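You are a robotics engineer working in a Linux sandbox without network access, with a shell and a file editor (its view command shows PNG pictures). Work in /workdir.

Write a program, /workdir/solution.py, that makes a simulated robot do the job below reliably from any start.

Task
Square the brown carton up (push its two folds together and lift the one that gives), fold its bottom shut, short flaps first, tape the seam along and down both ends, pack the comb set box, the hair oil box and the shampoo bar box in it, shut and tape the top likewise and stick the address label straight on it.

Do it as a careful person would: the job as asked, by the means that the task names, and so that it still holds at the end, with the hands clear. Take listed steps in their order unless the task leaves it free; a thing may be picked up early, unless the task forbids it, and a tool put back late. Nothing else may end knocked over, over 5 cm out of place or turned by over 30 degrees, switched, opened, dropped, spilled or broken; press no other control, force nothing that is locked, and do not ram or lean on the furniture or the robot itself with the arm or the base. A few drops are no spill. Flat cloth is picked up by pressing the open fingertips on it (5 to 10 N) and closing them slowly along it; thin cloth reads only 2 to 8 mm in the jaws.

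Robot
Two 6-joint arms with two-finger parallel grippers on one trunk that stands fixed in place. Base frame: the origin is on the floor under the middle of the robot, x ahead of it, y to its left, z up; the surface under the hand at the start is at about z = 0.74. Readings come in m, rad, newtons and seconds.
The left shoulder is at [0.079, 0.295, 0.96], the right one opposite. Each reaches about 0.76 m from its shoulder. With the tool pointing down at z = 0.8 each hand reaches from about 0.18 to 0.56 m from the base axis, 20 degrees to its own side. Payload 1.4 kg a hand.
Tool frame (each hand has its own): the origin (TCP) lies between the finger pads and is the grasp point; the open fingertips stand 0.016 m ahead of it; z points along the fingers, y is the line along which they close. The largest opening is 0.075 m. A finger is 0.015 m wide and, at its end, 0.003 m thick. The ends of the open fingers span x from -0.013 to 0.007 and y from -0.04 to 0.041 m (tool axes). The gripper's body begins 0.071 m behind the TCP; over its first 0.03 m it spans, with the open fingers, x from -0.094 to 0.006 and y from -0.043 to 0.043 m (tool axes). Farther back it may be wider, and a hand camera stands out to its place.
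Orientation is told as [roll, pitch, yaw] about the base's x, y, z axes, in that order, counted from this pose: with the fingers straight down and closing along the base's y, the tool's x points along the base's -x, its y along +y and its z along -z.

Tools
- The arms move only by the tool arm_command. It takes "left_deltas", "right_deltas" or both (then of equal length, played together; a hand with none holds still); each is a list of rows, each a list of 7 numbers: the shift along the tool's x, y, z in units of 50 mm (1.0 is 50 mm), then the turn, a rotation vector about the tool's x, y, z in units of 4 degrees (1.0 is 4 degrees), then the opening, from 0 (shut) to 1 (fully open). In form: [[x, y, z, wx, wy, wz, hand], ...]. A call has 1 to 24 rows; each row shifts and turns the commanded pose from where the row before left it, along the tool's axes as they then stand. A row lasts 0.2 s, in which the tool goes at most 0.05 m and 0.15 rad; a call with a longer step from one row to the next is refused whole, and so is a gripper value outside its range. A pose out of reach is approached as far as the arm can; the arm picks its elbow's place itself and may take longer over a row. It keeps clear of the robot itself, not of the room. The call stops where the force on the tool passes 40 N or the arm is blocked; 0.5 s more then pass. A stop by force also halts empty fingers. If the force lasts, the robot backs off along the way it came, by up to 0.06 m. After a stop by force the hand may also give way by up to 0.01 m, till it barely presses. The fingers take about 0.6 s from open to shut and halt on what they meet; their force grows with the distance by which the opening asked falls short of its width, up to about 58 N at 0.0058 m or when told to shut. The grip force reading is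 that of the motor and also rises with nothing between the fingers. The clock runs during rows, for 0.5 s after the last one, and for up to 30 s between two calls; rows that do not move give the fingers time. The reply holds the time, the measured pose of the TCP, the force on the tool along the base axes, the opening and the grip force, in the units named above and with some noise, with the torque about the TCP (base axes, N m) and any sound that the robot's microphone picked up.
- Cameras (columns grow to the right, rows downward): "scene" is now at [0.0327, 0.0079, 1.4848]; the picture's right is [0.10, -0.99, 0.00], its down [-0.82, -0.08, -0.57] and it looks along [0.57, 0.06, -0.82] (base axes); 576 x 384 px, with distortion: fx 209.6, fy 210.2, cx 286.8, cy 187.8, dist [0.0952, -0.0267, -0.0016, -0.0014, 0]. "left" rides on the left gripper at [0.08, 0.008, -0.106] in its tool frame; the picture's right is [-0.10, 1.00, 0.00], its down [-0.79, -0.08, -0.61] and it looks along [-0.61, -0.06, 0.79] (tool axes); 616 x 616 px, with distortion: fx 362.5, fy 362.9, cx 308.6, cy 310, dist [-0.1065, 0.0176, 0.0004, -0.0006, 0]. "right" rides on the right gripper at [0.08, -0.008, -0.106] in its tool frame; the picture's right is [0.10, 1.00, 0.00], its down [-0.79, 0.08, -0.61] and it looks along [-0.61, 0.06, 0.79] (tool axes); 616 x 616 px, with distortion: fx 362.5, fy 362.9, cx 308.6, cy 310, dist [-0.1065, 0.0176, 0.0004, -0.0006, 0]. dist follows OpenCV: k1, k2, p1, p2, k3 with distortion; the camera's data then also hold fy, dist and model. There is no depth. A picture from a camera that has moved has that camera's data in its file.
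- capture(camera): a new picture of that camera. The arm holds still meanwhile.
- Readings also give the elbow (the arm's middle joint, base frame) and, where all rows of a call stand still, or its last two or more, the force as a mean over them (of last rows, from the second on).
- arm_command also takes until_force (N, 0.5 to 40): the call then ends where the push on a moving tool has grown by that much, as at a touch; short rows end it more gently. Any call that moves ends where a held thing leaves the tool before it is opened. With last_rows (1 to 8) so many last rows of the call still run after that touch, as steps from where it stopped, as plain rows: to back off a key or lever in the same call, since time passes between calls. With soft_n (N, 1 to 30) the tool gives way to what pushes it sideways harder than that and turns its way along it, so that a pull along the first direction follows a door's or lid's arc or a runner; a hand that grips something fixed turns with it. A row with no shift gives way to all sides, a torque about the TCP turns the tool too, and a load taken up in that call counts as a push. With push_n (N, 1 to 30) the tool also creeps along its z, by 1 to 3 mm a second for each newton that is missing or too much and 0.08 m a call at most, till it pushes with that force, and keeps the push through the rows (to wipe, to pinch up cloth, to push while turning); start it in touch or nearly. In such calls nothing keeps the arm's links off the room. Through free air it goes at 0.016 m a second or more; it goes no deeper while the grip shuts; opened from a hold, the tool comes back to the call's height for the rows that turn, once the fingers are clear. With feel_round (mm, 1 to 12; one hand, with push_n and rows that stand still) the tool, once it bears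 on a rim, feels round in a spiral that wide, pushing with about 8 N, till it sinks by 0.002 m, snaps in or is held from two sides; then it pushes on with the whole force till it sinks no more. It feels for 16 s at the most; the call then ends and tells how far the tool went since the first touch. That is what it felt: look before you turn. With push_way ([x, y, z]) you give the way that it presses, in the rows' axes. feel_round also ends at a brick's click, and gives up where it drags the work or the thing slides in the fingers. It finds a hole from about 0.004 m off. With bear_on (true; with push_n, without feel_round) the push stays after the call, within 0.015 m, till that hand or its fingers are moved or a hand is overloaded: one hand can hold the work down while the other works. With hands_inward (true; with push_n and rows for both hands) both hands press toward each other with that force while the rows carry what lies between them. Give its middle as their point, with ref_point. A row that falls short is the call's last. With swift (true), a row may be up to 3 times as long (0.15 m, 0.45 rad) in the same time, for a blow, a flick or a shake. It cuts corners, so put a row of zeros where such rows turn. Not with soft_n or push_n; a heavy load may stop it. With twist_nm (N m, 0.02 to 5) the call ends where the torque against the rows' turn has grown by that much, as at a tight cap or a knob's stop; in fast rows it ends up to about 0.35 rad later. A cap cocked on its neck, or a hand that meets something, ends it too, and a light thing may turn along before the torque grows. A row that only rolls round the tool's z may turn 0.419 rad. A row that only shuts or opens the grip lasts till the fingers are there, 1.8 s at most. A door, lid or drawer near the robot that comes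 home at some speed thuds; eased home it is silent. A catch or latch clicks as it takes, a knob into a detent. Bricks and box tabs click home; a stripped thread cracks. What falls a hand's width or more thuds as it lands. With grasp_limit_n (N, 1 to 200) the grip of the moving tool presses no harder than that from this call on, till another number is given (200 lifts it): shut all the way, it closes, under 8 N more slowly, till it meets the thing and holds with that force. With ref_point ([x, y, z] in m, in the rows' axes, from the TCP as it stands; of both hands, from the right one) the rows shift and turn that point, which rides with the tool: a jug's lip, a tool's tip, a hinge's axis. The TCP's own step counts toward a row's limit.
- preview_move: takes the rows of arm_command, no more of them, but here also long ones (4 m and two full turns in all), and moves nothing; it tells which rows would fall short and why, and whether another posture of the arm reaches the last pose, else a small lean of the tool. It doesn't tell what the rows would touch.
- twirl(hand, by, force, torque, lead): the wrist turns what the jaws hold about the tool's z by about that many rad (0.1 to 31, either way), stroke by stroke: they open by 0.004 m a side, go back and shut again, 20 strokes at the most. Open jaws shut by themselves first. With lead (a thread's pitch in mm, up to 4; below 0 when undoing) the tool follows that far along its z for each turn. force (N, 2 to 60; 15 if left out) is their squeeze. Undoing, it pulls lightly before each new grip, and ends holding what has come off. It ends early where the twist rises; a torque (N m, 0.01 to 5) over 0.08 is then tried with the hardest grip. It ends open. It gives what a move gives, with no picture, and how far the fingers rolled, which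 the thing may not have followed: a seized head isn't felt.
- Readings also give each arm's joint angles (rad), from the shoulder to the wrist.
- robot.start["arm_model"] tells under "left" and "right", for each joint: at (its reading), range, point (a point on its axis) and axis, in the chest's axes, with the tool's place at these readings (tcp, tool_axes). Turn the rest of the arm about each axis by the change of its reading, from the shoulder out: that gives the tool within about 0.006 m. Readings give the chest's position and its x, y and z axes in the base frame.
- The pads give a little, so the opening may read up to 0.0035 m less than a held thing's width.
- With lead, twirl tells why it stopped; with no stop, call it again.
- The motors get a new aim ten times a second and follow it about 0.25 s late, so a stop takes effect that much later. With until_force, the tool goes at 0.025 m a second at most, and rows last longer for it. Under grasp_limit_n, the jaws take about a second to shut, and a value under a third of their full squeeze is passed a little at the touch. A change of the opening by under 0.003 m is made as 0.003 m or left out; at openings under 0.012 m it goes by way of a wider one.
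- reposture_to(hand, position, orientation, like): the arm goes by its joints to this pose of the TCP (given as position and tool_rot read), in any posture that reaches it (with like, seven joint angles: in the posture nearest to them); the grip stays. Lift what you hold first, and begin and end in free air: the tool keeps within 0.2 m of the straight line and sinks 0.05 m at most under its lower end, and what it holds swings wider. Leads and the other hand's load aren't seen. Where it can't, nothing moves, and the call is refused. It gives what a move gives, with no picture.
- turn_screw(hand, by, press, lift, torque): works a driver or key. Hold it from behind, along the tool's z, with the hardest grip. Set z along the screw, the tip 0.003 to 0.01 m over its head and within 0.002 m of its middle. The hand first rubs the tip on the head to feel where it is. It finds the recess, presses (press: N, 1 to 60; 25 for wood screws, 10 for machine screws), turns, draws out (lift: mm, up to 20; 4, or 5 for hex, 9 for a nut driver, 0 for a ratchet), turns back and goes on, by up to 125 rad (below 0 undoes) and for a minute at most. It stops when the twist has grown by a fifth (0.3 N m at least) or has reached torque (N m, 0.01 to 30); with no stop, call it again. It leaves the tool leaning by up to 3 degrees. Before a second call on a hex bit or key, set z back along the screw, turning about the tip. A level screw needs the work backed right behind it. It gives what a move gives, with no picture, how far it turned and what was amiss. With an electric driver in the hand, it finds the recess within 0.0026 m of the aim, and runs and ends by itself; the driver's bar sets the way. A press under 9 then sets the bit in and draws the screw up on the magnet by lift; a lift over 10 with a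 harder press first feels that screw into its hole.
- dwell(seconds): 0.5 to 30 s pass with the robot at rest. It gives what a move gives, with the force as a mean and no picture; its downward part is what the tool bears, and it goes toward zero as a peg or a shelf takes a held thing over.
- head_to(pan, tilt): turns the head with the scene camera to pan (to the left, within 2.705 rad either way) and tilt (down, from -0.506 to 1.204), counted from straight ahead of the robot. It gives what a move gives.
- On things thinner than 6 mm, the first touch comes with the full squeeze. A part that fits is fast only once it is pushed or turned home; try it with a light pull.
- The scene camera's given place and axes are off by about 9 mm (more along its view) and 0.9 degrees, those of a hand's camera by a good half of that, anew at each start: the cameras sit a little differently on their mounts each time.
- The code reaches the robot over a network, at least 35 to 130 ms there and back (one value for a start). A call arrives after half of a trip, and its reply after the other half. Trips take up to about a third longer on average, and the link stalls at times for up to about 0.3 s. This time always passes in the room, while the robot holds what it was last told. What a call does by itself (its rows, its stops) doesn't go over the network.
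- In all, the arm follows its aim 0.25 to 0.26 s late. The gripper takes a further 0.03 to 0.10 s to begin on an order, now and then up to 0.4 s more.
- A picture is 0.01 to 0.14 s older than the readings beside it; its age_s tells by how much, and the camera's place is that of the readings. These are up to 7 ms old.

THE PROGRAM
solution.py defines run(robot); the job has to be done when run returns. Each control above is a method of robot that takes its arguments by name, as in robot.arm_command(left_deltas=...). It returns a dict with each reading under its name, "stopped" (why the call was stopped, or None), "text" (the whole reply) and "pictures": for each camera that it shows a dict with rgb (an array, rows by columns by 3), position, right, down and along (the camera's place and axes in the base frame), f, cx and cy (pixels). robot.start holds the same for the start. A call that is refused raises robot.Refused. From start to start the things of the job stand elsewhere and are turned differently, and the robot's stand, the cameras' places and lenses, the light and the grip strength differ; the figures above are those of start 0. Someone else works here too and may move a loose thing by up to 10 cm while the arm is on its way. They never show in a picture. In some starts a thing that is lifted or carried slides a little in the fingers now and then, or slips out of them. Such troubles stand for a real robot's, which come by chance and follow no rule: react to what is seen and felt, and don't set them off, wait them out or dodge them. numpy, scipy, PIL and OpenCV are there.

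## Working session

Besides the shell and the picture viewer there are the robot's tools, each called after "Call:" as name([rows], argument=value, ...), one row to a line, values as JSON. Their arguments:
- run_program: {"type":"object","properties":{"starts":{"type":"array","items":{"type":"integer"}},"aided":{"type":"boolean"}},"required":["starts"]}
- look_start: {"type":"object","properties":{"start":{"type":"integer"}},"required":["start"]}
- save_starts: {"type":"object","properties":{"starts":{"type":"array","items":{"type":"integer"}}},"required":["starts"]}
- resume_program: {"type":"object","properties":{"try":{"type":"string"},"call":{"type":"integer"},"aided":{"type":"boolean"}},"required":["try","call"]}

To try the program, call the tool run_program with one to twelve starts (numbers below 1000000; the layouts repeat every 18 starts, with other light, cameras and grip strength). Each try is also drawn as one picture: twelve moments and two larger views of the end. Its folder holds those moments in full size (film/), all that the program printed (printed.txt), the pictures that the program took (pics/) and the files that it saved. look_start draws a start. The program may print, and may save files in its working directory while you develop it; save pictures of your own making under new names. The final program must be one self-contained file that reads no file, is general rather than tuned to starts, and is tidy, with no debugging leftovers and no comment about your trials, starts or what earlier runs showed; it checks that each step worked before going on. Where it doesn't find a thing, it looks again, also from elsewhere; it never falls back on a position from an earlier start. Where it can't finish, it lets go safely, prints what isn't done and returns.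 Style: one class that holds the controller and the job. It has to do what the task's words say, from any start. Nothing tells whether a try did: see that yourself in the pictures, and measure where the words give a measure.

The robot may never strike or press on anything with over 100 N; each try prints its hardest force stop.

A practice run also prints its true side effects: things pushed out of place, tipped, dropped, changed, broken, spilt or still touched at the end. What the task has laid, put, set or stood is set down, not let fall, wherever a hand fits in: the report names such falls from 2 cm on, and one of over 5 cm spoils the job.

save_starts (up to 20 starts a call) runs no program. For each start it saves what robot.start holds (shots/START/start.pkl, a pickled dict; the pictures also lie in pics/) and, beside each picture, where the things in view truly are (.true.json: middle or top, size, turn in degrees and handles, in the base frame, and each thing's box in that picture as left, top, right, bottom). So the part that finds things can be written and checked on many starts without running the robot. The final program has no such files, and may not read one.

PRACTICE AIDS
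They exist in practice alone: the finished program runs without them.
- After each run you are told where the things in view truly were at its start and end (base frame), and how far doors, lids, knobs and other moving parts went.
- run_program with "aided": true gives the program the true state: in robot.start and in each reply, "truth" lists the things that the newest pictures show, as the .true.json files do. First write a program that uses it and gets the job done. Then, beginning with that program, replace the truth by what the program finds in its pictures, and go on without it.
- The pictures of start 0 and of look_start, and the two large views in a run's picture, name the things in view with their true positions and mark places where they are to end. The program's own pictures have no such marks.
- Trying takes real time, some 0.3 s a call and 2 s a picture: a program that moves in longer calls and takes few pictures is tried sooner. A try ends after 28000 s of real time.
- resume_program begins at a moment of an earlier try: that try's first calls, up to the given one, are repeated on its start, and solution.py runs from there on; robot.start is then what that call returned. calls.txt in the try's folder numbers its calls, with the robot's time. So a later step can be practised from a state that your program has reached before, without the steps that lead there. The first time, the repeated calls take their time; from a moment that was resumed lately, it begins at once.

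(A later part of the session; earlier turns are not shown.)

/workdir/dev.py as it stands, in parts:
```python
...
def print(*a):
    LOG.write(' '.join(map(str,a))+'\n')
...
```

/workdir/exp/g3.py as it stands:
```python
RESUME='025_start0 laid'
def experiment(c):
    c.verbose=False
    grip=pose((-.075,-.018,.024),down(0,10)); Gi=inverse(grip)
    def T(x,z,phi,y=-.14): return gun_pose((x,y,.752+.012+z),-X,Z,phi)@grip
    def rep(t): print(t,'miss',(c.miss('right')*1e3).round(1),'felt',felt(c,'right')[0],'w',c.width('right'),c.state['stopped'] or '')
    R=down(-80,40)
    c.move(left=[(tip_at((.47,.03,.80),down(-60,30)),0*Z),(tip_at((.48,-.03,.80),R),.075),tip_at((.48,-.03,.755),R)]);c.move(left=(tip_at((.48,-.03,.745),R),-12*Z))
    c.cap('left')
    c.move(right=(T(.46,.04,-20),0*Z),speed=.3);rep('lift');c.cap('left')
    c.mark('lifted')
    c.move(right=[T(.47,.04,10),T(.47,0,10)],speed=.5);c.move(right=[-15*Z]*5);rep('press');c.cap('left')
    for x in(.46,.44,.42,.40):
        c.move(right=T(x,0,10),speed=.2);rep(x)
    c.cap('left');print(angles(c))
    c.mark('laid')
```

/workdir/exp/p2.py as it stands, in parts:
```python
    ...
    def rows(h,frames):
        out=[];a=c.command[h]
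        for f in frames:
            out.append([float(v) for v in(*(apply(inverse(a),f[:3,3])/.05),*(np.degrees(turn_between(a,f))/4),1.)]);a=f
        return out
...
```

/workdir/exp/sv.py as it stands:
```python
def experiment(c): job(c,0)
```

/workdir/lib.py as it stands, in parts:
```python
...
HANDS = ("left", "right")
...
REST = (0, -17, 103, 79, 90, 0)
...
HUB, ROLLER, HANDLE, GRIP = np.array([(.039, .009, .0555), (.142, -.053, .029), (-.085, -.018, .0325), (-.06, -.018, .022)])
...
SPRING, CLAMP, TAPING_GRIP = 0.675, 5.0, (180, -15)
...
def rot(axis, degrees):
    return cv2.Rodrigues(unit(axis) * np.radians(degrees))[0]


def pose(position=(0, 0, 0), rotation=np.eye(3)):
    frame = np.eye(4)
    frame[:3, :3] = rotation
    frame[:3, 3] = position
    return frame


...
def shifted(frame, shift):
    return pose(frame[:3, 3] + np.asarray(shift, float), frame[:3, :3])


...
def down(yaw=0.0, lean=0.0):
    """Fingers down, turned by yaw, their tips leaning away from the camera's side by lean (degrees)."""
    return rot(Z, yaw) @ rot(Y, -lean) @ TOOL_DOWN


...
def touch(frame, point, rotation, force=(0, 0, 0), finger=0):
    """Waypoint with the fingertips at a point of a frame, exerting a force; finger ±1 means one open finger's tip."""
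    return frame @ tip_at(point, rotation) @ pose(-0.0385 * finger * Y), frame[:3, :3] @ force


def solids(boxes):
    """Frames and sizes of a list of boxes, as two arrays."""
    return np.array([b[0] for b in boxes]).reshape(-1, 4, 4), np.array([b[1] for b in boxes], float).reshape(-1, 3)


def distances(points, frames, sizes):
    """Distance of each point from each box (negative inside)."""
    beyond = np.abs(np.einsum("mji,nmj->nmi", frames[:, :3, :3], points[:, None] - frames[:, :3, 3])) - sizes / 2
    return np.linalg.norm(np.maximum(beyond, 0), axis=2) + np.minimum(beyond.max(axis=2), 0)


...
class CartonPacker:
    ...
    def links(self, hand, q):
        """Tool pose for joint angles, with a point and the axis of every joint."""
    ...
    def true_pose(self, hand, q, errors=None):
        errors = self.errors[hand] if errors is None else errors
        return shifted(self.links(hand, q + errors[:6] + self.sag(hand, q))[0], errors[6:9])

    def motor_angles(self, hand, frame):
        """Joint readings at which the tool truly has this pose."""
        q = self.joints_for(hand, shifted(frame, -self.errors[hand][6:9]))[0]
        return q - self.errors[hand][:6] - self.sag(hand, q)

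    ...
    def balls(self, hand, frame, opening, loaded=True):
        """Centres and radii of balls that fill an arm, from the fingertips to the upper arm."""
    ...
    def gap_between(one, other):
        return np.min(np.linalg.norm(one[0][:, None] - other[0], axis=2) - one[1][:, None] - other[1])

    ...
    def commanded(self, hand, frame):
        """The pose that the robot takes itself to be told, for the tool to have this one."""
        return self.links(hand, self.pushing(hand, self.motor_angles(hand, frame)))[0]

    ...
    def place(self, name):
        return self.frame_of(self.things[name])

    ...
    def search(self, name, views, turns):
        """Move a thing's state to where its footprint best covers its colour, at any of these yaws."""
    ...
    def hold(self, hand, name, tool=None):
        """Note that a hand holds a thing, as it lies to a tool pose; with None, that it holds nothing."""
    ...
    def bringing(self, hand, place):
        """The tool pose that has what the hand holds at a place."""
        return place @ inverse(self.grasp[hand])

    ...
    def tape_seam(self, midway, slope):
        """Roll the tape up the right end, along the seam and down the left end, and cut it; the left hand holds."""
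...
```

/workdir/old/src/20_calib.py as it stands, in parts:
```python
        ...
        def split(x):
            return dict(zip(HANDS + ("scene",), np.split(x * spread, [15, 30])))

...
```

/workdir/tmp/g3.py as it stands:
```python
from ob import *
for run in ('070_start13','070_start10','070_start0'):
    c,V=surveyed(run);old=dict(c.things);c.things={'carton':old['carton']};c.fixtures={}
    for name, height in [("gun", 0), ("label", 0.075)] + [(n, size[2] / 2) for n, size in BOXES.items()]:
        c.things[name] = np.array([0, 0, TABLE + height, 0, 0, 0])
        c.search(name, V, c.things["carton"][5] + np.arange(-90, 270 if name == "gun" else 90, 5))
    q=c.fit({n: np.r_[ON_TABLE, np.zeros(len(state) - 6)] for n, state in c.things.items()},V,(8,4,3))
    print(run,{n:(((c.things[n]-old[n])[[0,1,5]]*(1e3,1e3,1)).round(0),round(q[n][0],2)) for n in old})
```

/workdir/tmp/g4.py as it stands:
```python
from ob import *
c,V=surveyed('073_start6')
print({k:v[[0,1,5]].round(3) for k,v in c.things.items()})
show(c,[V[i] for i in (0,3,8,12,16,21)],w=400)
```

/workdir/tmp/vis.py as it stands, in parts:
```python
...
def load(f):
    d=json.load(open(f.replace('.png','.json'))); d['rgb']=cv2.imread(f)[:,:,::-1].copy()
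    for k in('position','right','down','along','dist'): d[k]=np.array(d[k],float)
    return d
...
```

```bash
cd /workdir && cat l.sh; cat dev.py | head -150; cat exp/all.py
```

```text
#!/bin/bash
# l.sh run [from to]: log without / with per-move detail
f=/workdir/runs/$1/log.txt
if [ -z "$2" ]; then grep -v '^       \.' $f | cut -c1-${W:-200}; else awk -v a=$2 -v b=$3 'match($0,/#[0-9]+/){n=substr($0,RSTART+1,RLENGTH-1)+0} n>=a&&n<=b' $f | sed 's/^ *//' | cut -c1-${W:-200}; fi

# ---- development wrapper: logging, marks
import pickle, time, os, sys, traceback
np.set_printoptions(precision=3, suppress=True, linewidth=220, legacy='1.25')
LOG=open('log.txt','w',buffering=1)
def print(*a):
    LOG.write(' '.join(map(str,a))+'\n')
def nm(f): return getattr(f,'__name__',None) or f.func.__name__+str(tuple(round(a,3) if isinstance(a,float) else a for a in f.args))
def caller(skip=('judge','move','travel','both','sweep','stand','play','call','wait','grip','settle','dwell','follow')):
    f=sys._getframe(2)
    while f.f_code.co_name in skip: f=f.f_back
    return f'{f.f_code.co_name}+{f.f_lineno-f.f_code.co_firstlineno}'
TRUE={'carton':'brown carton','label':'address label','gun':'red tape gun'}
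class Dev(CartonPacker):
    where={}
    def __init__(s, robot):
        s.n=0; s.pic=0; s.truth={}; s.cpu=time.process_time(); s.stage=0
        if 'RESUME' in globals():
            s.robot=robot; s.state=robot.start
            s.restore(RESUME); s.pic=0
        else: super().__init__(robot)
    def call(s,name,**k):
        if s.rehearsing: return s.state
        r=super().call(name,**k); s.n+=1
        if name=='capture': s.pic+=1
        if r['stopped'] or 'out of reach' in r['text']: print(f'   #{s.n} STOP',caller(),str(r['stopped'])[:150],[l[:170] for l in r['text'].split('\n') if 'out of reach' in l],{h:(np.linalg.norm(s.command[h][:3,3]-s.reading(h)[:3,3]).round(3)) for h in HANDS})
        for l in r['text'].split('\n'):
            if l.startswith('heard'): print(f'     ~#{s.n}',caller(),l[:90])
        if r.get('truth'): s.truth.update({x['name']:{**x,'call':s.n} for x in r['truth']})
        return r
    def play(s,rows):
        super().play(rows)
        w=caller()
        if not w.startswith(('withdraw','survey')): print(f'       .#{s.n}',w,*[f"{h[0]} miss {(s.miss(h)*1e3).round(0)} F {felt(s,h)}{torque(s,h) if 'follow' in w or 'bend' in w else ''} w {s.width(h)*1e3:.0f}" for h in rows])
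    def strain(s,w,m,c):
        if s.tolerated==np.inf and max(0,1-m/c)**2>s.strains.get(w,0): s.where[w]=caller()
        super().strain(w,m,c)
    def top(c): return ' '.join(f"{'-'.join(k) if isinstance(k,tuple) else k}={v:.1f}@{c.where.get(k)}" for k,v in sorted(c.strains.items(),key=lambda t:-t[1]) if v>.15)
    def do(s,step,**k):
        st,v=s.plan(step,**k)
        print(f" DO #{s.n} {nm(step)} {st:.2f}",*[f'{a}={b:.3g}' for a,b in v.items()],s.top())
        s.check(st<MOST_STRAIN,'there is no room for it');step(**v)
    def told(s,name):
        t=s.truth.get(TRUE.get(name,name));x=s.things[name]
        out=f'{x[:2]} {x[5]:.1f} '+(str(x[6:].round(0)) if name=='carton' else '')
        if not t or t['call']<s.n-3: return out+' (no truth)'
        c=np.array(t['centre'][:2]);yaw=t['yaw']+(0 if name=='gun' else 90)
        if name=='carton':
            T=s.truth;W=[v['now'] if 'back' not in n else 180-v['now'] for n,v in T.items() if n.endswith('wall') and v['call']>=s.n-3]
            if s.stance!='lying': c=min((c+k*(rot(Z,yaw)@X)[:2]*.085 for k in(1,-1)),key=lambda p:np.linalg.norm(p-x[:2]))
            out+=f" TRUE W={W[0] if W else -1:.0f} "+' '.join(sorted(f"{''.join(w[0] for w in n.split()[2:4])}={v['now']:.0f}" for n,v in T.items() if n.endswith('flap') and abs(v['now'])>.5))
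        return out+f" off {((x[:2]-c)*1e3).round(0)} {wrapped(x[5]-yaw,180):.1f} tilt {t['tilt']}"
    def locate(s,name,views):
        s.q=super().locate(name,views);s.qs.append(round(s.q,2));s.dviews=views;return s.q
    def dump(s,name):
        pickle.dump(({k:getattr(s,k) for k in('things','fixtures','errors','table_corner','stance','table_colour','held','colours')},s.before,[{k:v for k,v in w.items() if k not in('rgb','valid','clear')} for w in s.dviews],s.pic),open(f'obs_{s.n}.pkl','wb'))
    def observe(s,name):
        if s.rehearsing: return super().observe(name)
        s.qs=[];s.before=s.things[name]
        try: super().observe(name)
        finally:
            print(f'  SEE #{s.n} p{s.pic} {name} q',s.qs,s.told(name))
            if s.qs: s.dump(name)
    def glance(s,name):
        if s.rehearsing: return
        s.qs=[];s.before=s.things[name]
        try: super().glance(name)
        finally: print(f'    glance #{s.n} p{s.pic} {name} q',s.qs,s.told(name));s.dump(name)
    def tape_is_on(s):
        r=super().tape_is_on();print(f'  TAPE #{s.n} p{s.pic}',r,' '.join('.' if np.isinf(x) else f'{x*100:.0f}' for x in s.tape_contrast));return r
    def is_packed(s,name):
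        r=super().is_packed(name);print(f'  PACKED #{s.n}',name,round(s.packed_share,2));return r
    def mark(s,name):
        d={k:v for k,v in s.__dict__.items() if k not in('robot','cpu','dviews') and not callable(v)}; d['state']={k:v for k,v in s.state.items() if k!='pictures'}
        pickle.dump(d,open(f'mark_{name}.pkl','wb')); print(f'=== MARK {name} at call {s.n} t={s.state["time_s"]:.0f} cpu={time.process_time()-s.cpu:.0f}')
    def restore(s,what):
        run_,name=what.split()
        s.__dict__.update(pickle.load(open(f'/workdir/runs/{run_}/mark_{name}.pkl','rb')))
def felt(c,h):
    """force that the working point exerts, from the springs' deflection"""
    q=c.joints_for(h,c.reading(h))[0];qc=c.joints_for(h,c.command[h])[0]
    tau=(qc-q)*JOINT_STIFFNESS-c.torques(h,q,(c.load[h][0]*Z,c.load[h][1]))
    J=np.column_stack([c.torques(h,q,(e,c.working_point[h])) for e in np.eye(3)]);w=1/(JOINT_FRICTION*JOINT_STIFFNESS)
    return np.linalg.lstsq(J*w[:,None],tau*w,rcond=None)[0].round(0)
def torque(c,h):
    q=c.joints_for(h,c.reading(h))[0];qc=c.joints_for(h,c.command[h])[0];f,P,A=c.links(h,q)
    return ' T '+str(np.linalg.solve(np.hstack([np.cross(A,f[:3,3]-P),A]),(qc-q)*JOINT_STIFFNESS)[3:].round(2))
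def job(c,last=99):
    if 'RESUME' not in globals():
        c.survey();print({n:round(q[0],2) for n,q in c.seen.items()},np.round(c.leaflet,2),list(c.fixtures));c.mark(0)
    for i,(what,st) in enumerate(c.stages()):
        if c.stage<=i<last: st();c.stage=i+1;c.mark(i+1)
def run(robot):
    try: experiment(Dev(robot))
    except Failed as e: print('FAILED',e)
    except Exception: print('CRASH',traceback.format_exc())
def resync(c,run_,call):
    c.__dict__.update(pickle.load(open(f'/workdir/runs/{run_}/obs_{call}.pkl','rb'))[0]);c.state=c.robot.start;c.n=call
    for h in HANDS: c.command[h]=c.reading(h);c.aim[h]=c.tool(h);c.drag[h]=np.zeros(6);c.push[h]=np.zeros(3);c.opening[h]=c.width(h);c.regain_command(h)
def experiment(c): job(c)
```

```bash
cd /workdir && for s in 18 28 29 31 27; do echo "== $s"; grep -B7 -m1 "STOP tape_seam" runs/076_start$s/log.txt | cut -c1-230; grep -E "^ *(tape_seam|station armed)" runs/076_start$s/log.txt | head -3 | cut -c1-200; done
```

```text
== 18
     ~#377 tape_seam+38 heard: rip
       .#377 tape_seam+38 l miss [-1.  1.  2.] F [ -3.   3. -12.] w 0 r miss [-0. -1.  0.] F [ 6. -5. -2.] w 22
     ~#378 lead+1 heard: rip
       .#378 lead+1 r miss [ 0. -1. -1.] F [ 6. -5. -2.] w 22
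     ~#379 tape_seam+42 heard: snap
       .#379 tape_seam+42 r miss [-0. -2. -2.] F [ 5. -3. -3.] w 22
       .#380 tape_seam+45 l miss [ 1. -0.  3.] F [ -0.   1. -12.] w 0 r miss [-1.  5.  0.] F [-0. -1. -1.] w 22
   #381 STOP tape_seam+46 None ['right hand out of reach, approached as far as the arm can: row 3 (row 3: the arm would meet the other arm; short by 0.024 m and 0.0 rad)'] {'left': 0.07, 'right': 0.087}
== 28
       .#378 lead+1 r miss [-3.  6. -5.] F [ 2. -0. -1.] w 22
       .#379 tape_seam+38 l miss [-5.  0.  1.] F [ -2.   2. -13.] w 0 r miss [ 1. -5. -3.] F [ 5. -4. -0.] w 22
       .#380 lead+1 r miss [-0. -5. -3.] F [ 5. -4. -0.] w 22
       .#381 tape_seam+42 r miss [ 0. -9. -5.] F [ 4. -2. -1.] w 22
       .#382 tape_seam+42 r miss [ 4. -6.  5.] F [ 5. -2. -4.] w 22
       .#383 tape_seam+42 r miss [ 7. -0. 11.] F [ 5. -2. -5.] w 22
       .#384 tape_seam+45 l miss [-3. -0.  1.] F [ -0.   0. -13.] w 0 r miss [-2.  3. -2.] F [ 0. -0. -0.] w 22
   #385 STOP tape_seam+46 None ['right hand out of reach, approached as far as the arm can: row 2 (row 2: the arm would meet the other arm; short by 0.008 m and 0.0 rad)'] {'left': 0.075, 'right': 0.103}
== 29
     ~#389 tape_seam+38 heard: rip
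       .#389 tape_seam+38 l miss [-1.  0. -1.] F [ -2.   3. -11.] w 0 r miss [-2.  2. -2.] F [ 7. -5. -2.] w 22
     ~#390 lead+1 heard: rip
       .#390 lead+1 r miss [-2.  2. -2.] F [ 7. -5. -2.] w 22
     ~#391 tape_seam+42 heard: snap
       .#391 tape_seam+42 r miss [-1.  1. -1.] F [ 5. -3. -3.] w 22
       .#392 tape_seam+45 l miss [-1. -2.  0.] F [  1.   1. -11.] w 0 r miss [-2.  5. -0.] F [ 0. -1. -1.] w 22
   #393 STOP tape_seam+46 None ['right hand out of reach, approached as far as the arm can: row 3 (row 3: the arm would meet the other arm; short by 0.034 m and 0.0 rad)'] {'left': 0.066, 'right': 0.095}
== 31
     ~#378 tape_seam+38 heard: rip
       .#378 tape_seam+38 l miss [-3.  1. -0.] F [ -2.   2. -13.] w 0 r miss [-1.  0. -2.] F [ 6. -4. -1.] w 22
       .#379 lead+1 r miss [-1.  2. -1.] F [ 6. -4. -1.] w 22
     ~#380 tape_seam+42 heard: snap
       .#380 tape_seam+42 r miss [ 1.  0. -1.] F [ 3. -3. -1.] w 22
       .#381 tape_seam+45 l miss [-1.  1. -0.] F [ -0.  -0. -13.] w 0 r miss [-3.  4. -1.] F [-1. -1.  1.] w 22
       .#382 tape_seam+46 r miss [-2.  4. -1.] F [-1. -1.  1.] w 22
   #383 STOP tape_seam+47 None ['left hand out of reach, approached as far as the arm can: row 2 (row 2: the arm would meet the other arm; short by 0.013 m and 0.035 rad)'] {'left': 0.028, 'right': 0.032}
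== 27
       .#404 tape_seam+38 l miss [-3. -0.  1.] F [ -2.   2. -14.] w 0 r miss [-2.  1. -2.] F [ 7. -4. -2.] w 22
     ~#405 lead+1 heard: rip
       .#405 lead+1 r miss [-2.  2. -2.] F [ 7. -4. -2.] w 22
     ~#406 tape_seam+42 heard: snap
       .#406 tape_seam+42 r miss [-2.  0. -2.] F [ 5. -2. -3.] w 22
       .#407 tape_seam+45 l miss [-2. -1.  2.] F [  0.   0. -14.] w 0 r miss [-3.  4. -1.] F [-0. -0.  0.] w 22
       .#408 tape_seam+46 r miss [-3.  2. -1.] F [ 0. -0. -0.] w 22
   #409 STOP tape_seam+47 None ['left hand out of reach, approached as far as the arm can: row 2 (row 2: the arm would meet the other arm; short by 0.028 m and 0.087 rad)'] {'left': 0.024, 'right': 0.031}
```

```bash
cd /workdir && cat tmp/ob.py; cat tmp/dry.py; grep -hE "DO .*tape_seam" runs/076_start*/log.txt | cut -c1-200; ./l.sh 076_start18 340 390 | cut -c1-160 | grep -vE "^~" | head -20
```

```text
# saved observations of a run: c,views,before = obs(run,call)
import sys;sys.path.insert(0,'/workdir/tmp')
from sv import *
import re
def obs(run,call):
    d=f'/workdir/runs/{run}';A,before,V0,last=pickle.load(open(f'{d}/obs_{call}.pkl','rb'));n=int(run.split('start')[1])
    class R_: start=pickle.load(open(f'/workdir/shots/{n%18}/start.pkl','rb'))
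    c=CartonPacker(R_);m=pickle.load(open(sorted(glob.glob(d+'/mark_*.pkl'))[0],'rb'));c.mount=m['mount'];c.chest=m['chest'];c.__dict__.update(A)
    fs=sorted([f for f in glob.glob(d+'/pics/*.png') if '/000_' not in f],key=lambda f:int(f.split('/')[-1].split('_')[0]))
    V=[{**c.as_view(v['camera'],load(f)),**v} for v,f in zip(V0,fs[last-len(V0):last])]
    return c,V,before
def seen(run,name='carton',kind='SEE'):
    return [(int(re.search(r'#(\d+)',l)[1]),l.strip()) for l in open(f'/workdir/runs/{run}/log.txt') if l.strip().startswith(kind) and f' {name} q' in l and 'q []' not in l]
def show(c,V,names=None,w=420,cols=3):
    ims=[cv2.resize(overlay(c,v,names),(w,w*v['rgb'].shape[0]//v['rgb'].shape[1]),interpolation=cv2.INTER_AREA) for v in V]
    ims=[np.pad(i,((0,w-len(i)),(0,0),(0,0))) for i in ims];ims+=[ims[0]*0]*(-len(ims)%cols)
    cv2.imwrite('/workdir/tmp/m.png',np.vstack([np.hstack(ims[i:i+cols]) for i in range(0,len(ims),cols)])[...,::-1])
def surveyed(run):
    d=f'/workdir/runs/{run}';n=int(run.split('start')[1])
    class R_: start=pickle.load(open(f'/workdir/shots/{n%18}/start.pkl','rb'))
    c=CartonPacker(R_);m=pickle.load(open(d+'/mark_0.pkl','rb'));c.__dict__.update({k:m[k] for k in('mount','chest','things','fixtures','errors','table_corner','table_colour')})
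    fs=sorted([f for f in glob.glob(d+'/pics/*.png') if '/000_' not in f],key=lambda f:int(f.split('/')[-1].split('_')[0]))[:m['pic']];V=[]
    for f in fs:
        v=c.as_view(f.split('_')[-1][:-4],load(f));q=v.get('q',V and V[-1].get('q'));v['arms']={h:(q,.075) for h in HANDS};V.append(v)
    return c,V
# offline run of the whole job on the model: python3 tmp/dry.py layouts [stages]
import sys,json,glob,pickle,time,os;sys.path.insert(0,'/workdir')
from lib import *
np.set_printoptions(precision=3,suppress=True,linewidth=220,legacy='1.25')
def nm(f): return getattr(f,'__name__',None) or f.func.__name__+str(tuple(round(a,3) if isinstance(a,float) else a for a in f.args))
def top(c): return ' '.join(f"{'-'.join(k) if isinstance(k,tuple) else k}={v:.1f}@{c.where.get(k)}" for k,v in sorted(c.strains.items(),key=lambda t:-t[1]) if v>.15)
class Dry(CartonPacker):
    quiet=.5
    def call(s,*a,**k): return s.state
    def play(s,rows):
        for h in rows: s.opening[h],s.push[h],s.aim[h]=rows[h][-1]
    where={}
    def strain(s,w,m,c):
        if s.tolerated==np.inf and max(0,1-m/c)**2>s.strains.get(w,0):
            f=sys._getframe(1)
            while f.f_code.co_name in('judge','move','travel','both','sweep','follow','stand'): f=f.f_back
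            s.where[w]=f'{f.f_code.co_name}+{f.f_lineno-f.f_code.co_firstlineno}'
        super().strain(w,m,c)
    def way(s,h,goal,op):
        t=time.time();r=super().way(h,goal,op)
        if r is None or time.time()-t>3:
            f=sys._getframe(2);P=[s.aim[h]]+list(s.by_joints(h,s.motor_angles(h,s.aim[h]),s.motor_angles(h,goal)));B=[s.balls(h,p,op) for p in P];o=HANDS[h=='left'];o=s.balls(o,s.aim[o],s.opening[o])
            G={'arms':[s.gap_between(b,o)-.012 for b in B],'body':[s.body_gap(h,p,b) for p,b in zip(P,B)],**{n:[(distances(b[0],*solids(x))-b[1][:,None]).min() for b in B] for n,x in s.obstacles().items()}}
            print('   NO WAY' if r is None else '   slow way',h,f'{f.f_code.co_name}+{f.f_lineno-f.f_code.co_firstlineno}',{k:np.array([g[0],min(g),g[-1]]) for k,g in G.items() if min(g)<.025},round(s.reach(h,[s.aim[h]]),2),round(s.reach(h,[goal]),2),f'{time.time()-t:.0f}s')
        return r
    def settle(s,*a,**k): pass
    def miss(s,h): return 0*Z
    def tool(s,h): return s.aim[h]
    def pin_lip(s,lip):
        with contextlib.suppress(Failed) if not s.rehearsing else contextlib.nullcontext(): super().pin_lip(lip)
    def check(s,c,m):
        if 'fingers' not in m: super().check(c,m)
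    def observe(s,n): s.withdraw(s.centre(n))
    def glance(s,n): pass
    def tape_is_on(s): return True
    def is_packed(s,n): return s.things[n][2]>TABLE+BOXES[n][2]/2+.004
    def back_off(s): raise Failed('gave up')
    def do(s,step,**k):
        t=time.time();st,v=s.plan(step,**k)
        if st<s.quiet and ('slide' in nm(step) or nm(step)=='turn'): print('  ',nm(step)[:5],np.array([v['x'],v['y'],v['yaw']]))
        if st>=s.quiet: print(f"   {nm(step)} {st:.2f}",{a:round(b,3 if abs(b)<1 else 0) for a,b in v.items()},top(s),f'{time.time()-t:.0f}s')
        step(**v)
    def station(s,step,start,**k):
        t=time.time();r=super().station(step,start,**k)
        if r[0]>=s.quiet: print(f'     station {nm(step)} {r[0]:.2f}',np.array(r[1]),top(s),f'{time.time()-t:.0f}s')
        return r
def layout(n):
    class R: start=pickle.load(open(f'/workdir/shots/{n}/start.pkl','rb'))
    c=Dry(R);f=sorted(glob.glob(f'/workdir/tmp/lay_{n}.pkl'))
    if f:
        d=pickle.load(open(f[0],'rb'));c.__dict__.update({k:d[k] for k in('things','fixtures','errors','table_corner')})
    else:
        T={t['name']:t for f in glob.glob(f'/workdir/shots/{n}/pics/*.true.json') for t in json.load(open(f))['things']}
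        b=T['brown carton'];c.things['carton']=np.r_[b['centre'][:2],TABLE,0,0,b['yaw']+90,2,0,0,0,0];C=c.place('carton')
        g=T.get('red tape gun',dict(centre=apply(C,(0,-.37,0)),yaw=b['yaw']+90));c.things['gun']=np.r_[g['centre'][:2],TABLE,0,0,g['yaw']]
        for k in[*BOXES,'label']: t=T[k if k!='label' else 'address label'];c.things[k]=np.r_[t['centre'],0,0,t['yaw']+90]
        c.note_feeder();c.table_corner=pose((0,0,0))@C@pose((-.19,.48,0))
        c.fixtures['table']=c.table_corner @ pose((1, -1, -0.1)), (2.02, 2, 0.2);c.fixtures['wall']=c.table_corner @ pose((0, 0.1, 0)), (4, 0.2, 2)
        c.fixtures['leaflet']=C@pose((.29,-.19,0),rot(Y,18))@pose((.04,0,.1425)),(.09,.44,.285)
    for h in HANDS: c.aim[h]=c.true_pose(h,np.radians(REST))
    return c
if __name__=='__main__':
    for n in map(int,sys.argv[1].split(',')):
        c=layout(n);print('LAYOUT',n,c.things['carton'][[0,1,5]],'gun',c.things['gun'][[0,1,5]]);t=time.time()
        if len(sys.argv)>3: c.quiet=float(sys.argv[3])
        try:
            for what,st in c.stages()[:int(sys.argv[2]) if len(sys.argv)>2 else None]: st()
        except Failed as e: print('   FAILED in',what,e)
        print(f'   {time.time()-t:.0f}s')
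 DO #346 tape_seam 0.01 midway=-0.045 slope=89 
 DO #351 tape_seam 0.55 midway=-0.045 slope=89 arms=0.5@lead+1
 DO #765 tape_seam 0.41 midway=-0.045 slope=89 arms=0.4@lead+1
 DO #841 tape_seam 0.29 midway=-0.045 slope=89 arms=0.3@lead+1
 DO #884 tape_seam 0.29 midway=-0.045 slope=89 arms=0.3@lead+1
 DO #959 tape_seam 0.85 midway=-0.045 slope=89 arms=0.8@lead+1
 DO #1024 tape_seam 0.00 midway=-0.045 slope=89 
 DO #340 tape_seam 0.03 midway=-0.045 slope=89 
 DO #329 tape_seam 0.00 midway=-0.045 slope=89 
 DO #328 tape_seam 0.00 midway=-0.045 slope=89 
 DO #768 tape_seam 0.00 midway=-0.045 slope=89 
 DO #854 tape_seam 0.00 midway=-0.045 slope=89 
 DO #930 tape_seam 0.00 midway=-0.045 slope=89 
 DO #1016 tape_seam 0.00 midway=-0.045 slope=89 
 DO #338 tape_seam 0.00 midway=-0.045 slope=89 
 DO #848 tape_seam 0.00 midway=-0.045 slope=89 
 DO #928 tape_seam 0.00 midway=-0.045 slope=89 
 DO #1004 tape_seam 0.00 midway=-0.045 slope=89 
 DO #1083 tape_seam 0.00 midway=-0.045 slope=89 
 DO #1162 tape_seam 0.09 midway=-0.045 slope=89 
 DO #356 tape_seam 0.01 midway=-0.045 slope=89 
 DO #439 tape_seam 0.21 midway=-0.045 slope=89 arms=0.2@lead+1
 DO #348 tape_seam 0.07 midway=-0.045 slope=89 
 DO #374 tape_seam 0.06 midway=-0.045 slope=89 
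 DO #349 tape_seam 0.06 midway=-0.045 slope=89 
 DO #433 tape_seam 0.65 midway=-0.045 slope=89 right-body=0.6@lead+1
 DO #356 tape_seam 0.05 midway=-0.045 slope=89 
 DO #346 tape_seam 0.00 midway=-0.045 slope=89 
.#343 take_gun+11 r miss [-1.  1. -0.] F [ 1.  0. -2.] w 55
.#344 take_gun+13 r miss [-2.  1. -0.] F [ 1.  0. -2.] w 30
.#346 take_gun+17 r miss [-2.  1. -3.] F [ 0.  0. -0.] w 22
DO #346 tape_seam 0.01 midway=-0.045 slope=89 
.#347 tape_seam+18 l miss [-1. -1. -1.] F [ 0. -0. -0.] w 75
glance #351 p108 carton q [0.72] [ 0.413 -0.104] 42.3 [87. 52. 93. 42. 88.] TRUE W=88 bb=42 bt=1 fb=54 ft=-1 lb=100 rb=98 off [1. 0.] 0.3 tilt 90
.#352 tape_seam+20 l miss [ 1. -2. -1.] F [-0.  0.  1.] w 75
.#355 tape_seam+22 l miss [-0.  4.  6.] F [  1.  -2. -16.] w 59
.#357 tape_seam+23 r miss [1. 1. 2.] F [ 0.  0. -2.] w 22
.#358 tape_seam+24 r miss [-4.  0. -5.] F [-0. -0.  1.] w 22
.#363 tape_seam+26 r miss [-1.  0. -1.] F [-0. -0.  0.] w 22
.#364 tape_seam+27 l miss [-0.  3.  6.] F [  4.  -5. -16.] w 59 r miss [-8.  5. -5.] F [-5.  4.  1.] w 22
.#365 tape_seam+28 r miss [-9.  4. -6.] F [-5.  4.  1.] w 22
.#366 tape_seam+29 l miss [-1.  4.  5.] F [  1.  -2. -16.] w 60 r miss [-5.  1. -2.] F [-1.  0.  1.] w 22
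.#367 tape_seam+30 r miss [ 1. -2.  0.] F [ 0. -0. -1.] w 22
.#368 lead+1 r miss [-0. -4.  1.] F [ 1.  1. -7.] w 22
.#369 lead+1 r miss [-1.  1.  2.] F [-0.  1. -7.] w 22
.#370 lead+1 r miss [-1.  3.  2.] F [-0.  1. -7.] w 22
.#371 tape_seam+33 l miss [1. 1. 6.] F [ 0. -0.  1.] w 0
.#372 tape_seam+34 l miss [ 1. -1.  8.] F [ 0. -0. -1.] w 0
```

```bash
cd /workdir/tmp && cat > g1.py <<'EOF'
from ob import *
import itertools
names=[f'f{i}' for i in range(16)]+[f'H{i}' for i in range(6)]+['W0','W1','W2']+[f'A{i}' for i in range(9)]
for s in (18,19,20,21,23,24,25,26,27,28,29,31):
    run=f'076_start{s}';L=open(f'/workdir/runs/{run}/log.txt').read().split('\n')
    for i,l in enumerate(L):
        if 'DO' in l and 'tape_seam' in l:
            g=[x for x in L[i:i+6] if 'glance' in x]
            if not g or not any('tape_seam+45' in x for x in L[i:i+70]): continue
            call=int(re.search(r'#(\d+)',g[0])[1]);stop=[re.search(r'tape_seam\+\d+',x)[0]+re.search(r'row \d+',x)[0]+re.search(r'short by [\d.]+',x)[0] for x in L[i:i+70] if 'STOP tape' in x]
            A=pickle.load(open(f'/workdir/runs/{run}/obs_{call}.pkl','rb'))
            class R_: start=pickle.load(open(f'/workdir/shots/{s%18}/start.pkl','rb'))
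            c=CartonPacker(R_);c.__dict__.update(A[0]);c.things['carton']=A[1]
            c.hold("right", "gun", c.place("gun") @ pose(GRIP, down(*TAPING_GRIP)));c.opening['right']=.02
            c.aim={h:c.true_pose(h,np.radians(REST)) for h in HANDS}
            out={}
            def judge(rows):
                f=sys._getframe(1)
                while f.f_code.co_name!='tape_seam': f=f.f_back
                k=f.f_lineno-f.f_code.co_firstlineno
                for row in zip(*rows.values()):
                    for h,(c.opening[h],c.push[h],c.aim[h]) in zip(rows,row): pass
                    T={h:c.balls(h,c.aim[h],c.opening[h],False) for h in HANDS}
                    Cm={h:c.balls(h,c.commanded(h,c.aim[h]),c.opening[h],False) for h in HANDS}
                    Rd={h:c.balls(h,c.links(h,c.motor_angles(h,c.aim[h]))[0],c.opening[h],False) for h in HANDS}
                    mv=list(rows)[0];ot=HANDS[mv=='left']
                    a,b=Cm['left'],Cm['right'];D=np.linalg.norm(a[0][:,None]-b[0],axis=2)-a[1][:,None]-b[1];p=np.unravel_index(D.argmin(),D.shape)
                    out.setdefault(k,[]).append((c.gap_between(*T.values()),D.min(),c.gap_between(*Rd.values()),c.gap_between(Cm[mv],Rd[ot]),names[p[0]]+'-'+names[p[1]]))
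            c.judge=judge;c.rehearsing=True;c.tape_seam(-.045,89)
            def f(ks):
                r=[x for k in ks for x in out.get(k,[])];return ' '.join(f'{min(x[j] for x in r)*1e3:3.0f}' for j in range(4))+' '+min(r,key=lambda x:x[1])[4].ljust(7)
            print(s,call,c.things['carton'][[0,1,5]],'|',f(range(20,33)),'|',f(range(33,46)),'|',f([46]),'|',f([47]),stop)
EOF
python3 g1.py
```

```text
18 351 [ 0.413  -0.1039 42.2944] |  32  40  36  29 W1-f3   |  32  28  34  35 A5-f0   |  51  45  49  47 A4-f0   |  58  65  53  53 A4-f0   ['tape_seam+46row 3short by 0.024']
19 356 [ 0.4422 -0.0656 46.0676] |  33  46  33  21 W1-f0   |  27  21  33  31 W1-f1   |  45  42  47  43 A5-f0   |  52  90  68  68 A5-f0   []
19 770 [ 0.425  -0.1088 40.8473] |  33  54  35  23 W1-f0   |  28  23  35  35 W1-f1   |  45  43  49  43 A5-f0   |  45  56  48  48 A5-f0   []
19 846 [ 0.4232 -0.1086 40.9713] |  33  53  35  23 W1-f0   |  30  23  35  35 W1-f1   |  46  43  49  44 A5-f0   |  46  55  49  49 A5-f0   []
19 889 [ 0.4229 -0.1088 40.941 ] |  33  53  35  23 W1-f0   |  30  23  35  35 W1-f1   |  46  43  49  44 A5-f0   |  46  55  49  49 A5-f0   []
20 345 [ 0.4252 -0.0927 43.8005] |  32  37  28  23 W1-f1   |  32  23  28  28 W1-f3   |  50  48  52  51 A5-f0   |  58  78  63  63 A4-f0   []
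21 334 [ 0.4135 -0.0813 49.4079] |  31  37  28  23 W1-f3   |  31  23  28  28 W1-f3   |  70  67  71  67 A4-f0   |  70  75  71  71 A4-f0   []
23 333 [ 0.4244 -0.0718 46.3646] |  32  34  26  20 W1-f3   |  32  19  26  26 W1-f4   |  54  52  54  53 A4-f0   |  53  71  58  58 A4-f0   []
23 773 [ 0.4367 -0.0653 48.0721] |  32  38  25  19 W1-f3   |  32  18  25  25 W1-f4   |  57  50  56  52 A5-f0   |  57  51  56  56 A4-f0   []
23 859 [ 0.4348 -0.0643 48.2984] |  32  37  25  18 W1-f3   |  32  18  25  25 W1-f4   |  59  50  57  53 A5-f0   |  59  52  57  57 A4-f0   []
23 935 [ 0.4362 -0.0642 47.9267] |  32  38  26  19 W1-f3   |  32  18  26  26 W1-f4   |  56  49  55  51 A5-f0   |  56  51  55  55 A4-f0   []
23 1021 [ 0.4363 -0.0635 47.9177] |  32  38  26  19 W1-f3   |  32  18  26  26 W1-f4   |  56  49  55  51 A5-f0   |  56  50  55  55 A4-f0   []
24 343 [ 0.4336 -0.0799 45.9522] |  32  36  22  13 W1-f1   |  32  13  22  22 W1-f3   |  52  47  53  48 A5-f0   |  57  94  74  74 A5-f0   []
24 853 [ 0.4469 -0.0731 47.9072] |  32  39  21  11 W1-f1   |  32  11  21  21 W1-f3   |  56  45  52  49 A5-f0   |  56  54  52  52 A5-f0   []
24 933 [ 0.4439 -0.0734 48.7562] |  32  39  20  10 W1-f1   |  32  10  20  20 W1-f3   |  60  50  56  55 A5-f0   |  60  56  56  56 A5-f0   []
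24 1009 [ 0.4451 -0.0731 48.2785] |  32  39  21  10 W1-f1   |  32  10  21  21 W1-f3   |  58  47  54  52 A5-f0   |  58  54  54  54 A5-f0   []
24 1088 [ 0.447  -0.0728 47.8046] |  32  39  21  11 W1-f1   |  32  11  21  21 W1-f3   |  55  45  51  48 A5-f0   |  55  53  51  51 A5-f0   []
24 1167 [ 0.4494 -0.0725 46.8683] |  33  40  22  12 W1-f1   |  33  12  22  22 W1-f1   |  50  41  47  43 A5-f0   |  50  52  47  47 A5-f0   []
25 444 [ 0.4265 -0.0646 46.1666] |  32  38  26  19 W1-f1   |  30  19  26  26 W1-f3   |  50  43  49  48 A5-f0   |  49  68  54  54 A4-f0   []
26 353 [ 0.4211 -0.0685 46.0429] |  32  34  30  22 W1-f3   |  32  22  30  30 W1-f6   |  52  44  46  41 A4-f0   |  50  55  45  45 A4-f0   ['tape_seam+46row 3short by 0.014']
27 379 [ 0.4225 -0.0697 45.9492] |  32  33  24  19 W1-f3   |  32  19  24  24 W1-f5   |  52  40  43  39 A4-f0   |  51  56  44  44 A4-f0   ['tape_seam+47row 2short by 0.028']
28 354 [ 0.4271 -0.0654 46.6106] |  32  34  25  17 W1-f3   |  32  17  25  25 W1-f3   |  52  41  43  42 A4-f0   |  51  61  47  47 A4-f0   ['tape_seam+46row 2short by 0.008']
28 438 [ 0.4293 -0.0617 50.2262] |  31  34  24  16 W1-f3   |  31  16  24  24 W1-f6   |  62  53  56  53 A4-f0   |  61  67  56  56 A4-f0   []
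29 361 [ 0.4129 -0.1049 41.7727] |  32  35  30  25 W1-f3   |  32  25  30  30 W1-f6   |  49  44  48  48 A4-f0   |  58  70  57  57 A4-f0   ['tape_seam+46row 3short by 0.034']
31 351 [ 0.4252 -0.0771 46.8921] |  32  36  29  23 W1-f3   |  32  23  29  29 W1-f6   |  58  49  53  49 A4-f0   |  57  64  53  53 A4-f0   ['tape_seam+47row 2short by 0.013']
```

```bash
cd /workdir/tmp && cat > g2.py <<'EOF'
from ob import *
import itertools
names=[f'f{i}' for i in range(16)]+[f'H{i}' for i in range(6)]+['W0','W1','W2']+[f'A{i}' for i in range(9)]
R=[]
for s in (18,19,20,21,23,24,25,26,27,28,29,31):
    run=f'076_start{s}';L=open(f'/workdir/runs/{run}/log.txt').read().split('\n')
    for i,l in enumerate(L):
        if 'DO' in l and 'tape_seam' in l:
            g=[x for x in L[i:i+6] if 'glance' in x];B=L[i:i+70]
            if not g or not any('tape_seam+45' in x for x in B): continue
            B=B[:[k for k,x in enumerate(B) if 'tape_seam+45' in x][0]+4]
            call=int(re.search(r'#(\d+)',g[0])[1]);stop=[(int(re.search(r'tape_seam\+(\d+)',x)[1]),int(re.search(r'row (\d+)',x)[1]),float(re.search(r'short by ([\d.]+)',x)[1])) for x in B if 'STOP tape' in x]
            slope=(56,62,68)[sum('.#' in x and 'tape_seam+42' in x for x in B)-1]
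            A=pickle.load(open(f'/workdir/runs/{run}/obs_{call}.pkl','rb'))
            class R_: start=pickle.load(open(f'/workdir/shots/{s%18}/start.pkl','rb'))
            c=CartonPacker(R_);c.__dict__.update(A[0]);c.things['carton']=A[1]
            c.hold("right", "gun", c.place("gun") @ pose(GRIP, down(*TAPING_GRIP)));c.opening['right']=.02
            rim=c.rim()
            def gun(y,z):
                rotation = np.column_stack([-Z, -Y, -X]) @ rot(Z, 98 - slope)
                return c.bringing("right", rim @ pose((0, y, z) - rotation @ ROLLER, rotation))
            lf,F=touch(rim, (0.062, 0.01, 0.002), rot((-0.64, 0.77, 0), 47) @ down(-60), (0, 0, -12))
            def ar(h,f,force,ld=False):
                c.push[h]=force;return c.balls(h,c.commanded(h,f),.02*(h=='right'),ld)
            def best(a,b,nb=names):
                D=np.linalg.norm(a[0][:,None]-b[0],axis=2)-a[1][:,None]-b[1];p=np.unravel_index(D.argmin(),D.shape);return f'{D.min()*1e3:3.0f} {names[p[0]]}-{nb[p[1]]}'.ljust(11)
            ng=names[:22]+[f'G{i}' for i in range(14)]+names[22:]
            print(s,call,slope,'|',*[best(ar('left',lf,Fo),ar('right',gun(.16,z),0*Z,ld),ng if ld else names) for ld in (0,1) for Fo,z in ((F,0),(F,.05),(0*F,.05))],stop)
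EOF
python3 g2.py
```

```text
18 351 56 |  31 A5-f0    49 A5-f0    44 A5-f0    27 H5-G2    34 H5-G0    24 H5-G0   [(46, 3, 0.024)]
19 356 56 |  41 A5-f0    71 A5-f0    59 A5-f0    41 A5-f0    48 A5-G8    47 A4-G8   []
19 770 62 |  35 A5-f0    52 A5-f0    44 A5-f0    35 A5-f0    47 A4-G8    44 A5-f0   []
19 846 62 |  36 A5-f0    50 A5-f0    43 A5-f0    36 A5-f0    48 A4-G8    43 A5-f0   []
19 889 62 |  36 A5-f0    50 A5-f0    43 A5-f0    36 A5-f0    48 A4-G8    43 A5-f0   []
20 345 56 |  36 A5-f0    60 A5-f0    51 A5-f0    36 A5-f0    50 H5-G0    42 H5-G0   []
21 334 56 |  57 A5-f0    58 A5-f0    58 A5-f0    29 H5-G2    32 H5-G0    30 H5-G2   []
23 333 62 |  44 A5-f0    66 A5-f0    60 A5-f0    41 H5-G0    55 H5-G0    39 H5-G0   []
23 773 62 |  51 A5-f0    41 A5-f0    44 A5-f0    33 H5-G0    41 A5-f0    35 H5-G0   []
23 859 62 |  53 A5-f0    42 A5-f0    45 A5-f0    33 H5-G0    42 A5-f0    35 H5-G0   []
23 935 62 |  50 A5-f0    40 A5-f0    43 A5-f0    33 H5-G0    40 A5-f0    35 H5-G0   []
23 1021 62 |  50 A5-f0    40 A5-f0    42 A5-f0    33 H5-G0    40 A5-f0    35 H5-G0   []
24 343 56 |  47 A5-f0    77 A5-f0    65 A5-f0    47 A5-f0    59 H5-G0    47 H5-G0   []
24 853 62 |  41 A5-f0    48 A5-f0    44 A5-f0    31 H5-G0    48 A5-f0    38 H5-G0   []
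24 933 62 |  47 A5-f0    50 A5-f0    47 A5-f0    30 H5-G0    48 H5-G0    38 H5-G0   []
24 1009 62 |  44 A5-f0    49 A5-f0    45 A5-f0    31 H5-G0    49 H5-G0    38 H5-G0   []
24 1088 62 |  40 A5-f0    48 A5-f0    43 A5-f0    31 H5-G0    48 A5-f0    38 H5-G0   []
24 1167 62 |  35 A5-f0    48 A5-f0    41 A5-f0    32 H5-G0    48 A5-f0    38 H5-G0   []
25 444 56 |  30 A5-f0    47 A5-f0    40 A5-f0    30 A5-f0    46 A4-G8    40 A5-f0   []
26 353 62 |  35 A5-f0    50 A5-f0    47 A4-f0    21 H5-G0    36 H5-G0    24 H5-G0   [(46, 3, 0.014)]
27 379 56 |  25 A5-f0    37 A5-f0    33 A5-f0    24 H5-G0    37 A5-f0    26 H5-G0   [(47, 2, 0.028)]
28 354 68 |  46 A5-f0    71 A5-f0    64 A4-f0    18 H5-G0    47 H5-G0    26 H5-G0   [(46, 2, 0.008)]
28 438 56 |  41 A5-f0    48 A5-f0    46 A5-f0    24 H5-G0    47 H5-G0    30 H5-G0   []
29 361 56 |  33 A5-f0    55 A5-f0    48 A5-f0    33 A5-f0    47 H5-G0    36 H5-G0   [(46, 3, 0.034)]
31 351 56 |  36 A5-f0    45 A5-f0    44 A5-f0    21 H5-G0    36 H5-G0    24 H5-G0   [(47, 2, 0.013)]
```

```bash
cd /workdir/tmp && python3 - <<'EOF'
s=open('g2.py').read()
s=s[:s.index("            def best(")]+'''
            def D(Fo,z,up=0):
                a,b=ar('left',shifted(lf,up*Z),Fo,1),ar('right',gun(.16,z),0*Z,1)
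                return np.linalg.norm(a[0][:,None]-b[0],axis=2)-a[1][:,None]-b[1]
            zs=[-.05,-.03,-.017,0,.017,.033,.05]
            if not stop: P+=[D(F,z) for z in zs]+[D(F*t,.05) for t in(.66,.33,0)]+[D(0*F,.05,.025)]
            elif stop[0][0]==46:
                zb=-.05+(stop[0][1]-1)*.0333-stop[0][2];Bd.append(D(F,zb));P+=[D(F,z) for z in zs if z<zb]
            else:
                t=1-(2/3-stop[0][2]/.07);Bd.append(D(F*t,.05));P+=[D(F,z) for z in zs]
P=np.array(P);Bd=np.array(Bd);ng=names[:22]+[f'G{i}' for i in range(14)]+names[22:]
sc=Bd.max(0)-P.min(0)+1.0*(Bd.mean(0)>.12)
for k in np.argsort(sc.ravel())[:12]:
    i,j=np.unravel_index(k,sc.shape);print(names[i],ng[j],(Bd[:,i,j]*1e3).round(0),(np.sort(P[:,i,j])[:6]*1e3).round(0))
'''
s=s.replace("R=[]","P=[];Bd=[]")
open('g3.py','w').write(s)
EOF
python3 g3.py
```

```text
A3 G7 [62. 60. 60. 60. 67. 65.] [57. 58. 59. 60. 61. 61.]
A2 G6 [78. 76. 82. 74. 86. 84.] [75. 75. 76. 76. 77. 77.]
A5 f5 [76. 77. 82. 80. 77. 87.] [75. 76. 76. 76. 76. 76.]
A3 G6 [70. 71. 69. 73. 75. 76.] [63. 64. 65. 66. 69. 71.]
H1 G0 [ 96. 101. 110. 102. 107. 108.] [97. 98. 99. 99. 99. 99.]
A4 G10 [49. 49. 58. 51. 52. 61.] [47. 48. 48. 49. 49. 49.]
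A4 f5 [ 99.  97. 108.  97. 103. 109.] [95. 96. 96. 96. 96. 99.]
A5 f3 [55. 57. 62. 61. 56. 67.] [53. 54. 55. 56. 57. 57.]
A4 f3 [76. 74. 86. 74. 80. 87.] [72. 73. 73. 73. 73. 76.]
A4 G7 [57. 58. 50. 62. 59. 60.] [47. 48. 49. 51. 52. 52.]
A2 G7 [80. 76. 84. 73. 88. 83.] [73. 76. 77. 77. 80. 80.]
A4 f0 [41. 40. 53. 41. 45. 54.] [39. 39. 41. 41. 41. 41.]
```

```bash
cd /workdir/tmp && python3 - <<'EOF'
s=open('g3.py').read()
s=s.replace("return np.linalg.norm(a[0][:,None]-b[0],axis=2)-a[1][:,None]-b[1]","""G=c.commanded('right',gun(.16,z))@c.grasp['right'];G2=gun(.16,z)@c.grasp['right']
                d=distances(a[0],*solids([(G@pose(.028*Z),(.31,.13,.056)),(G2@pose(.028*Z),(.31,.13,.056))]))-a[1][:,None]
                return np.vstack([d,d[:22].min(0),d[22:25].min(0),d[25:].min(0)])""")
s=s[:s.index('P=np.array(P)')]+'''P=np.array(P);Bd=np.array(Bd)
for i in(-3,-2,-1):
    for j in(0,1): print(i,j,(Bd[:,i,j]*1e3).round(0),(np.sort(P[:,i,j])[:8]*1e3).round(0))
'''
open('g4.py','w').write(s)
EOF
python3 g4.py
```

```text
-3 0 [26. 21. 28. 15. 40. 23.] [15. 17. 19. 20. 21. 21. 22. 22.]
-3 1 [38. 39. 31. 38. 43. 32.] [31. 31. 31. 31. 31. 31. 32. 33.]
-2 0 [134. 128. 127. 123. 146. 127.] [124. 127. 127. 127. 127. 127. 128. 128.]
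-2 1 [150. 141. 130. 142. 148. 134.] [129. 130. 131. 131. 131. 132. 132. 133.]
-1 0 [13. 11. 14. 16. 14. 21.] [ 4.  4.  6.  6.  9. 10. 10. 11.]
-1 1 [16. 14. 10. 13. 11. 17.] [3. 3. 3. 4. 4. 5. 5. 5.]
```

```bash
cd /workdir && W=250 ./l.sh 076_start18 381 387; W=250 ./l.sh 076_start29 393 402;  W=200 ./l.sh 076_start31 383 392
```

```text
#381 STOP tape_seam+46 None ['right hand out of reach, approached as far as the arm can: row 3 (row 3: the arm would meet the other arm; short by 0.024 m and 0.0 rad)'] {'left': 0.07, 'right': 0.087}
Trouble in trying to tape the seam: the arms were stopped (out of reach).
#382 STOP back_off+6 None ['right hand out of reach, approached as far as the arm can: row 1 (row 1: the arm would meet the other arm; short by 0.018 m and 0.052 rad)'] {'left': 0.002, 'right': 0.017}
.#383 back_off+12 l miss [ -5.  10. -33.] F [1. 1. 9.] w 0
DO #385 lay('right',) 0.00 x=0.379 y=-0.528 yaw=45.7 
#387 STOP lay+6 stopped in row 24 (right hand): the held thing left the tool; the commanded pose is now the measured one [] {'left': 0.001, 'right': 0.032}
FAILED the arms were stopped (stopped in row 24 (right hand): the held thing left the tool; the commanded pose is now the measured one)
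#393 STOP tape_seam+46 None ['right hand out of reach, approached as far as the arm can: row 3 (row 3: the arm would meet the other arm; short by 0.034 m and 0.0 rad)'] {'left': 0.066, 'right': 0.095}
Trouble in trying to tape the seam: the arms were stopped (out of reach).
#394 STOP back_off+6 None ['right hand out of reach, approached as far as the arm can: row 1 (row 1: the arm would meet the other arm; short by 0.02 m and 0.052 rad)'] {'left': 0.003, 'right': 0.02}
.#395 back_off+12 l miss [ -3.   8. -38.] F [0. 2. 8.] w 0
DO #397 lay('right',) 0.00 x=0.323 y=-0.513 yaw=42.5 
.#400 lay+6 r miss [-5.  5.  6.] F [ 4.  3. -4.] w 22
.#401 lay+7 r miss [-3.  3.  8.] F [ 4.  2. -3.] w 22
#383 STOP tape_seam+47 None ['left hand out of reach, approached as far as the arm can: row 2 (row 2: the arm would meet the other arm; short by 0.013 m and 0.035 rad)'] {'left': 0.028, 'right': 0.032
Trouble in trying to tape the seam: the arms were stopped (out of reach).
#384 STOP back_off+6 None ['right hand out of reach, approached as far as the arm can: row 1 (row 1: the arm would meet the other arm; short by 0.005 m and 0.017 rad)'] {'left': 0.0, 'right': 0.029}
.#385 back_off+12 l miss [ -4.   3. -16.] F [0. 2. 4.] w 0
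DO #387 lay('right',) 0.00 x=0.382 y=-0.461 yaw=34.3 
.#390 lay+6 r miss [5. 7. 7.] F [-1.  0. -2.] w 22
.#391 lay+7 r miss [5. 7. 7.] F [-2.  0. -1.] w 22
```

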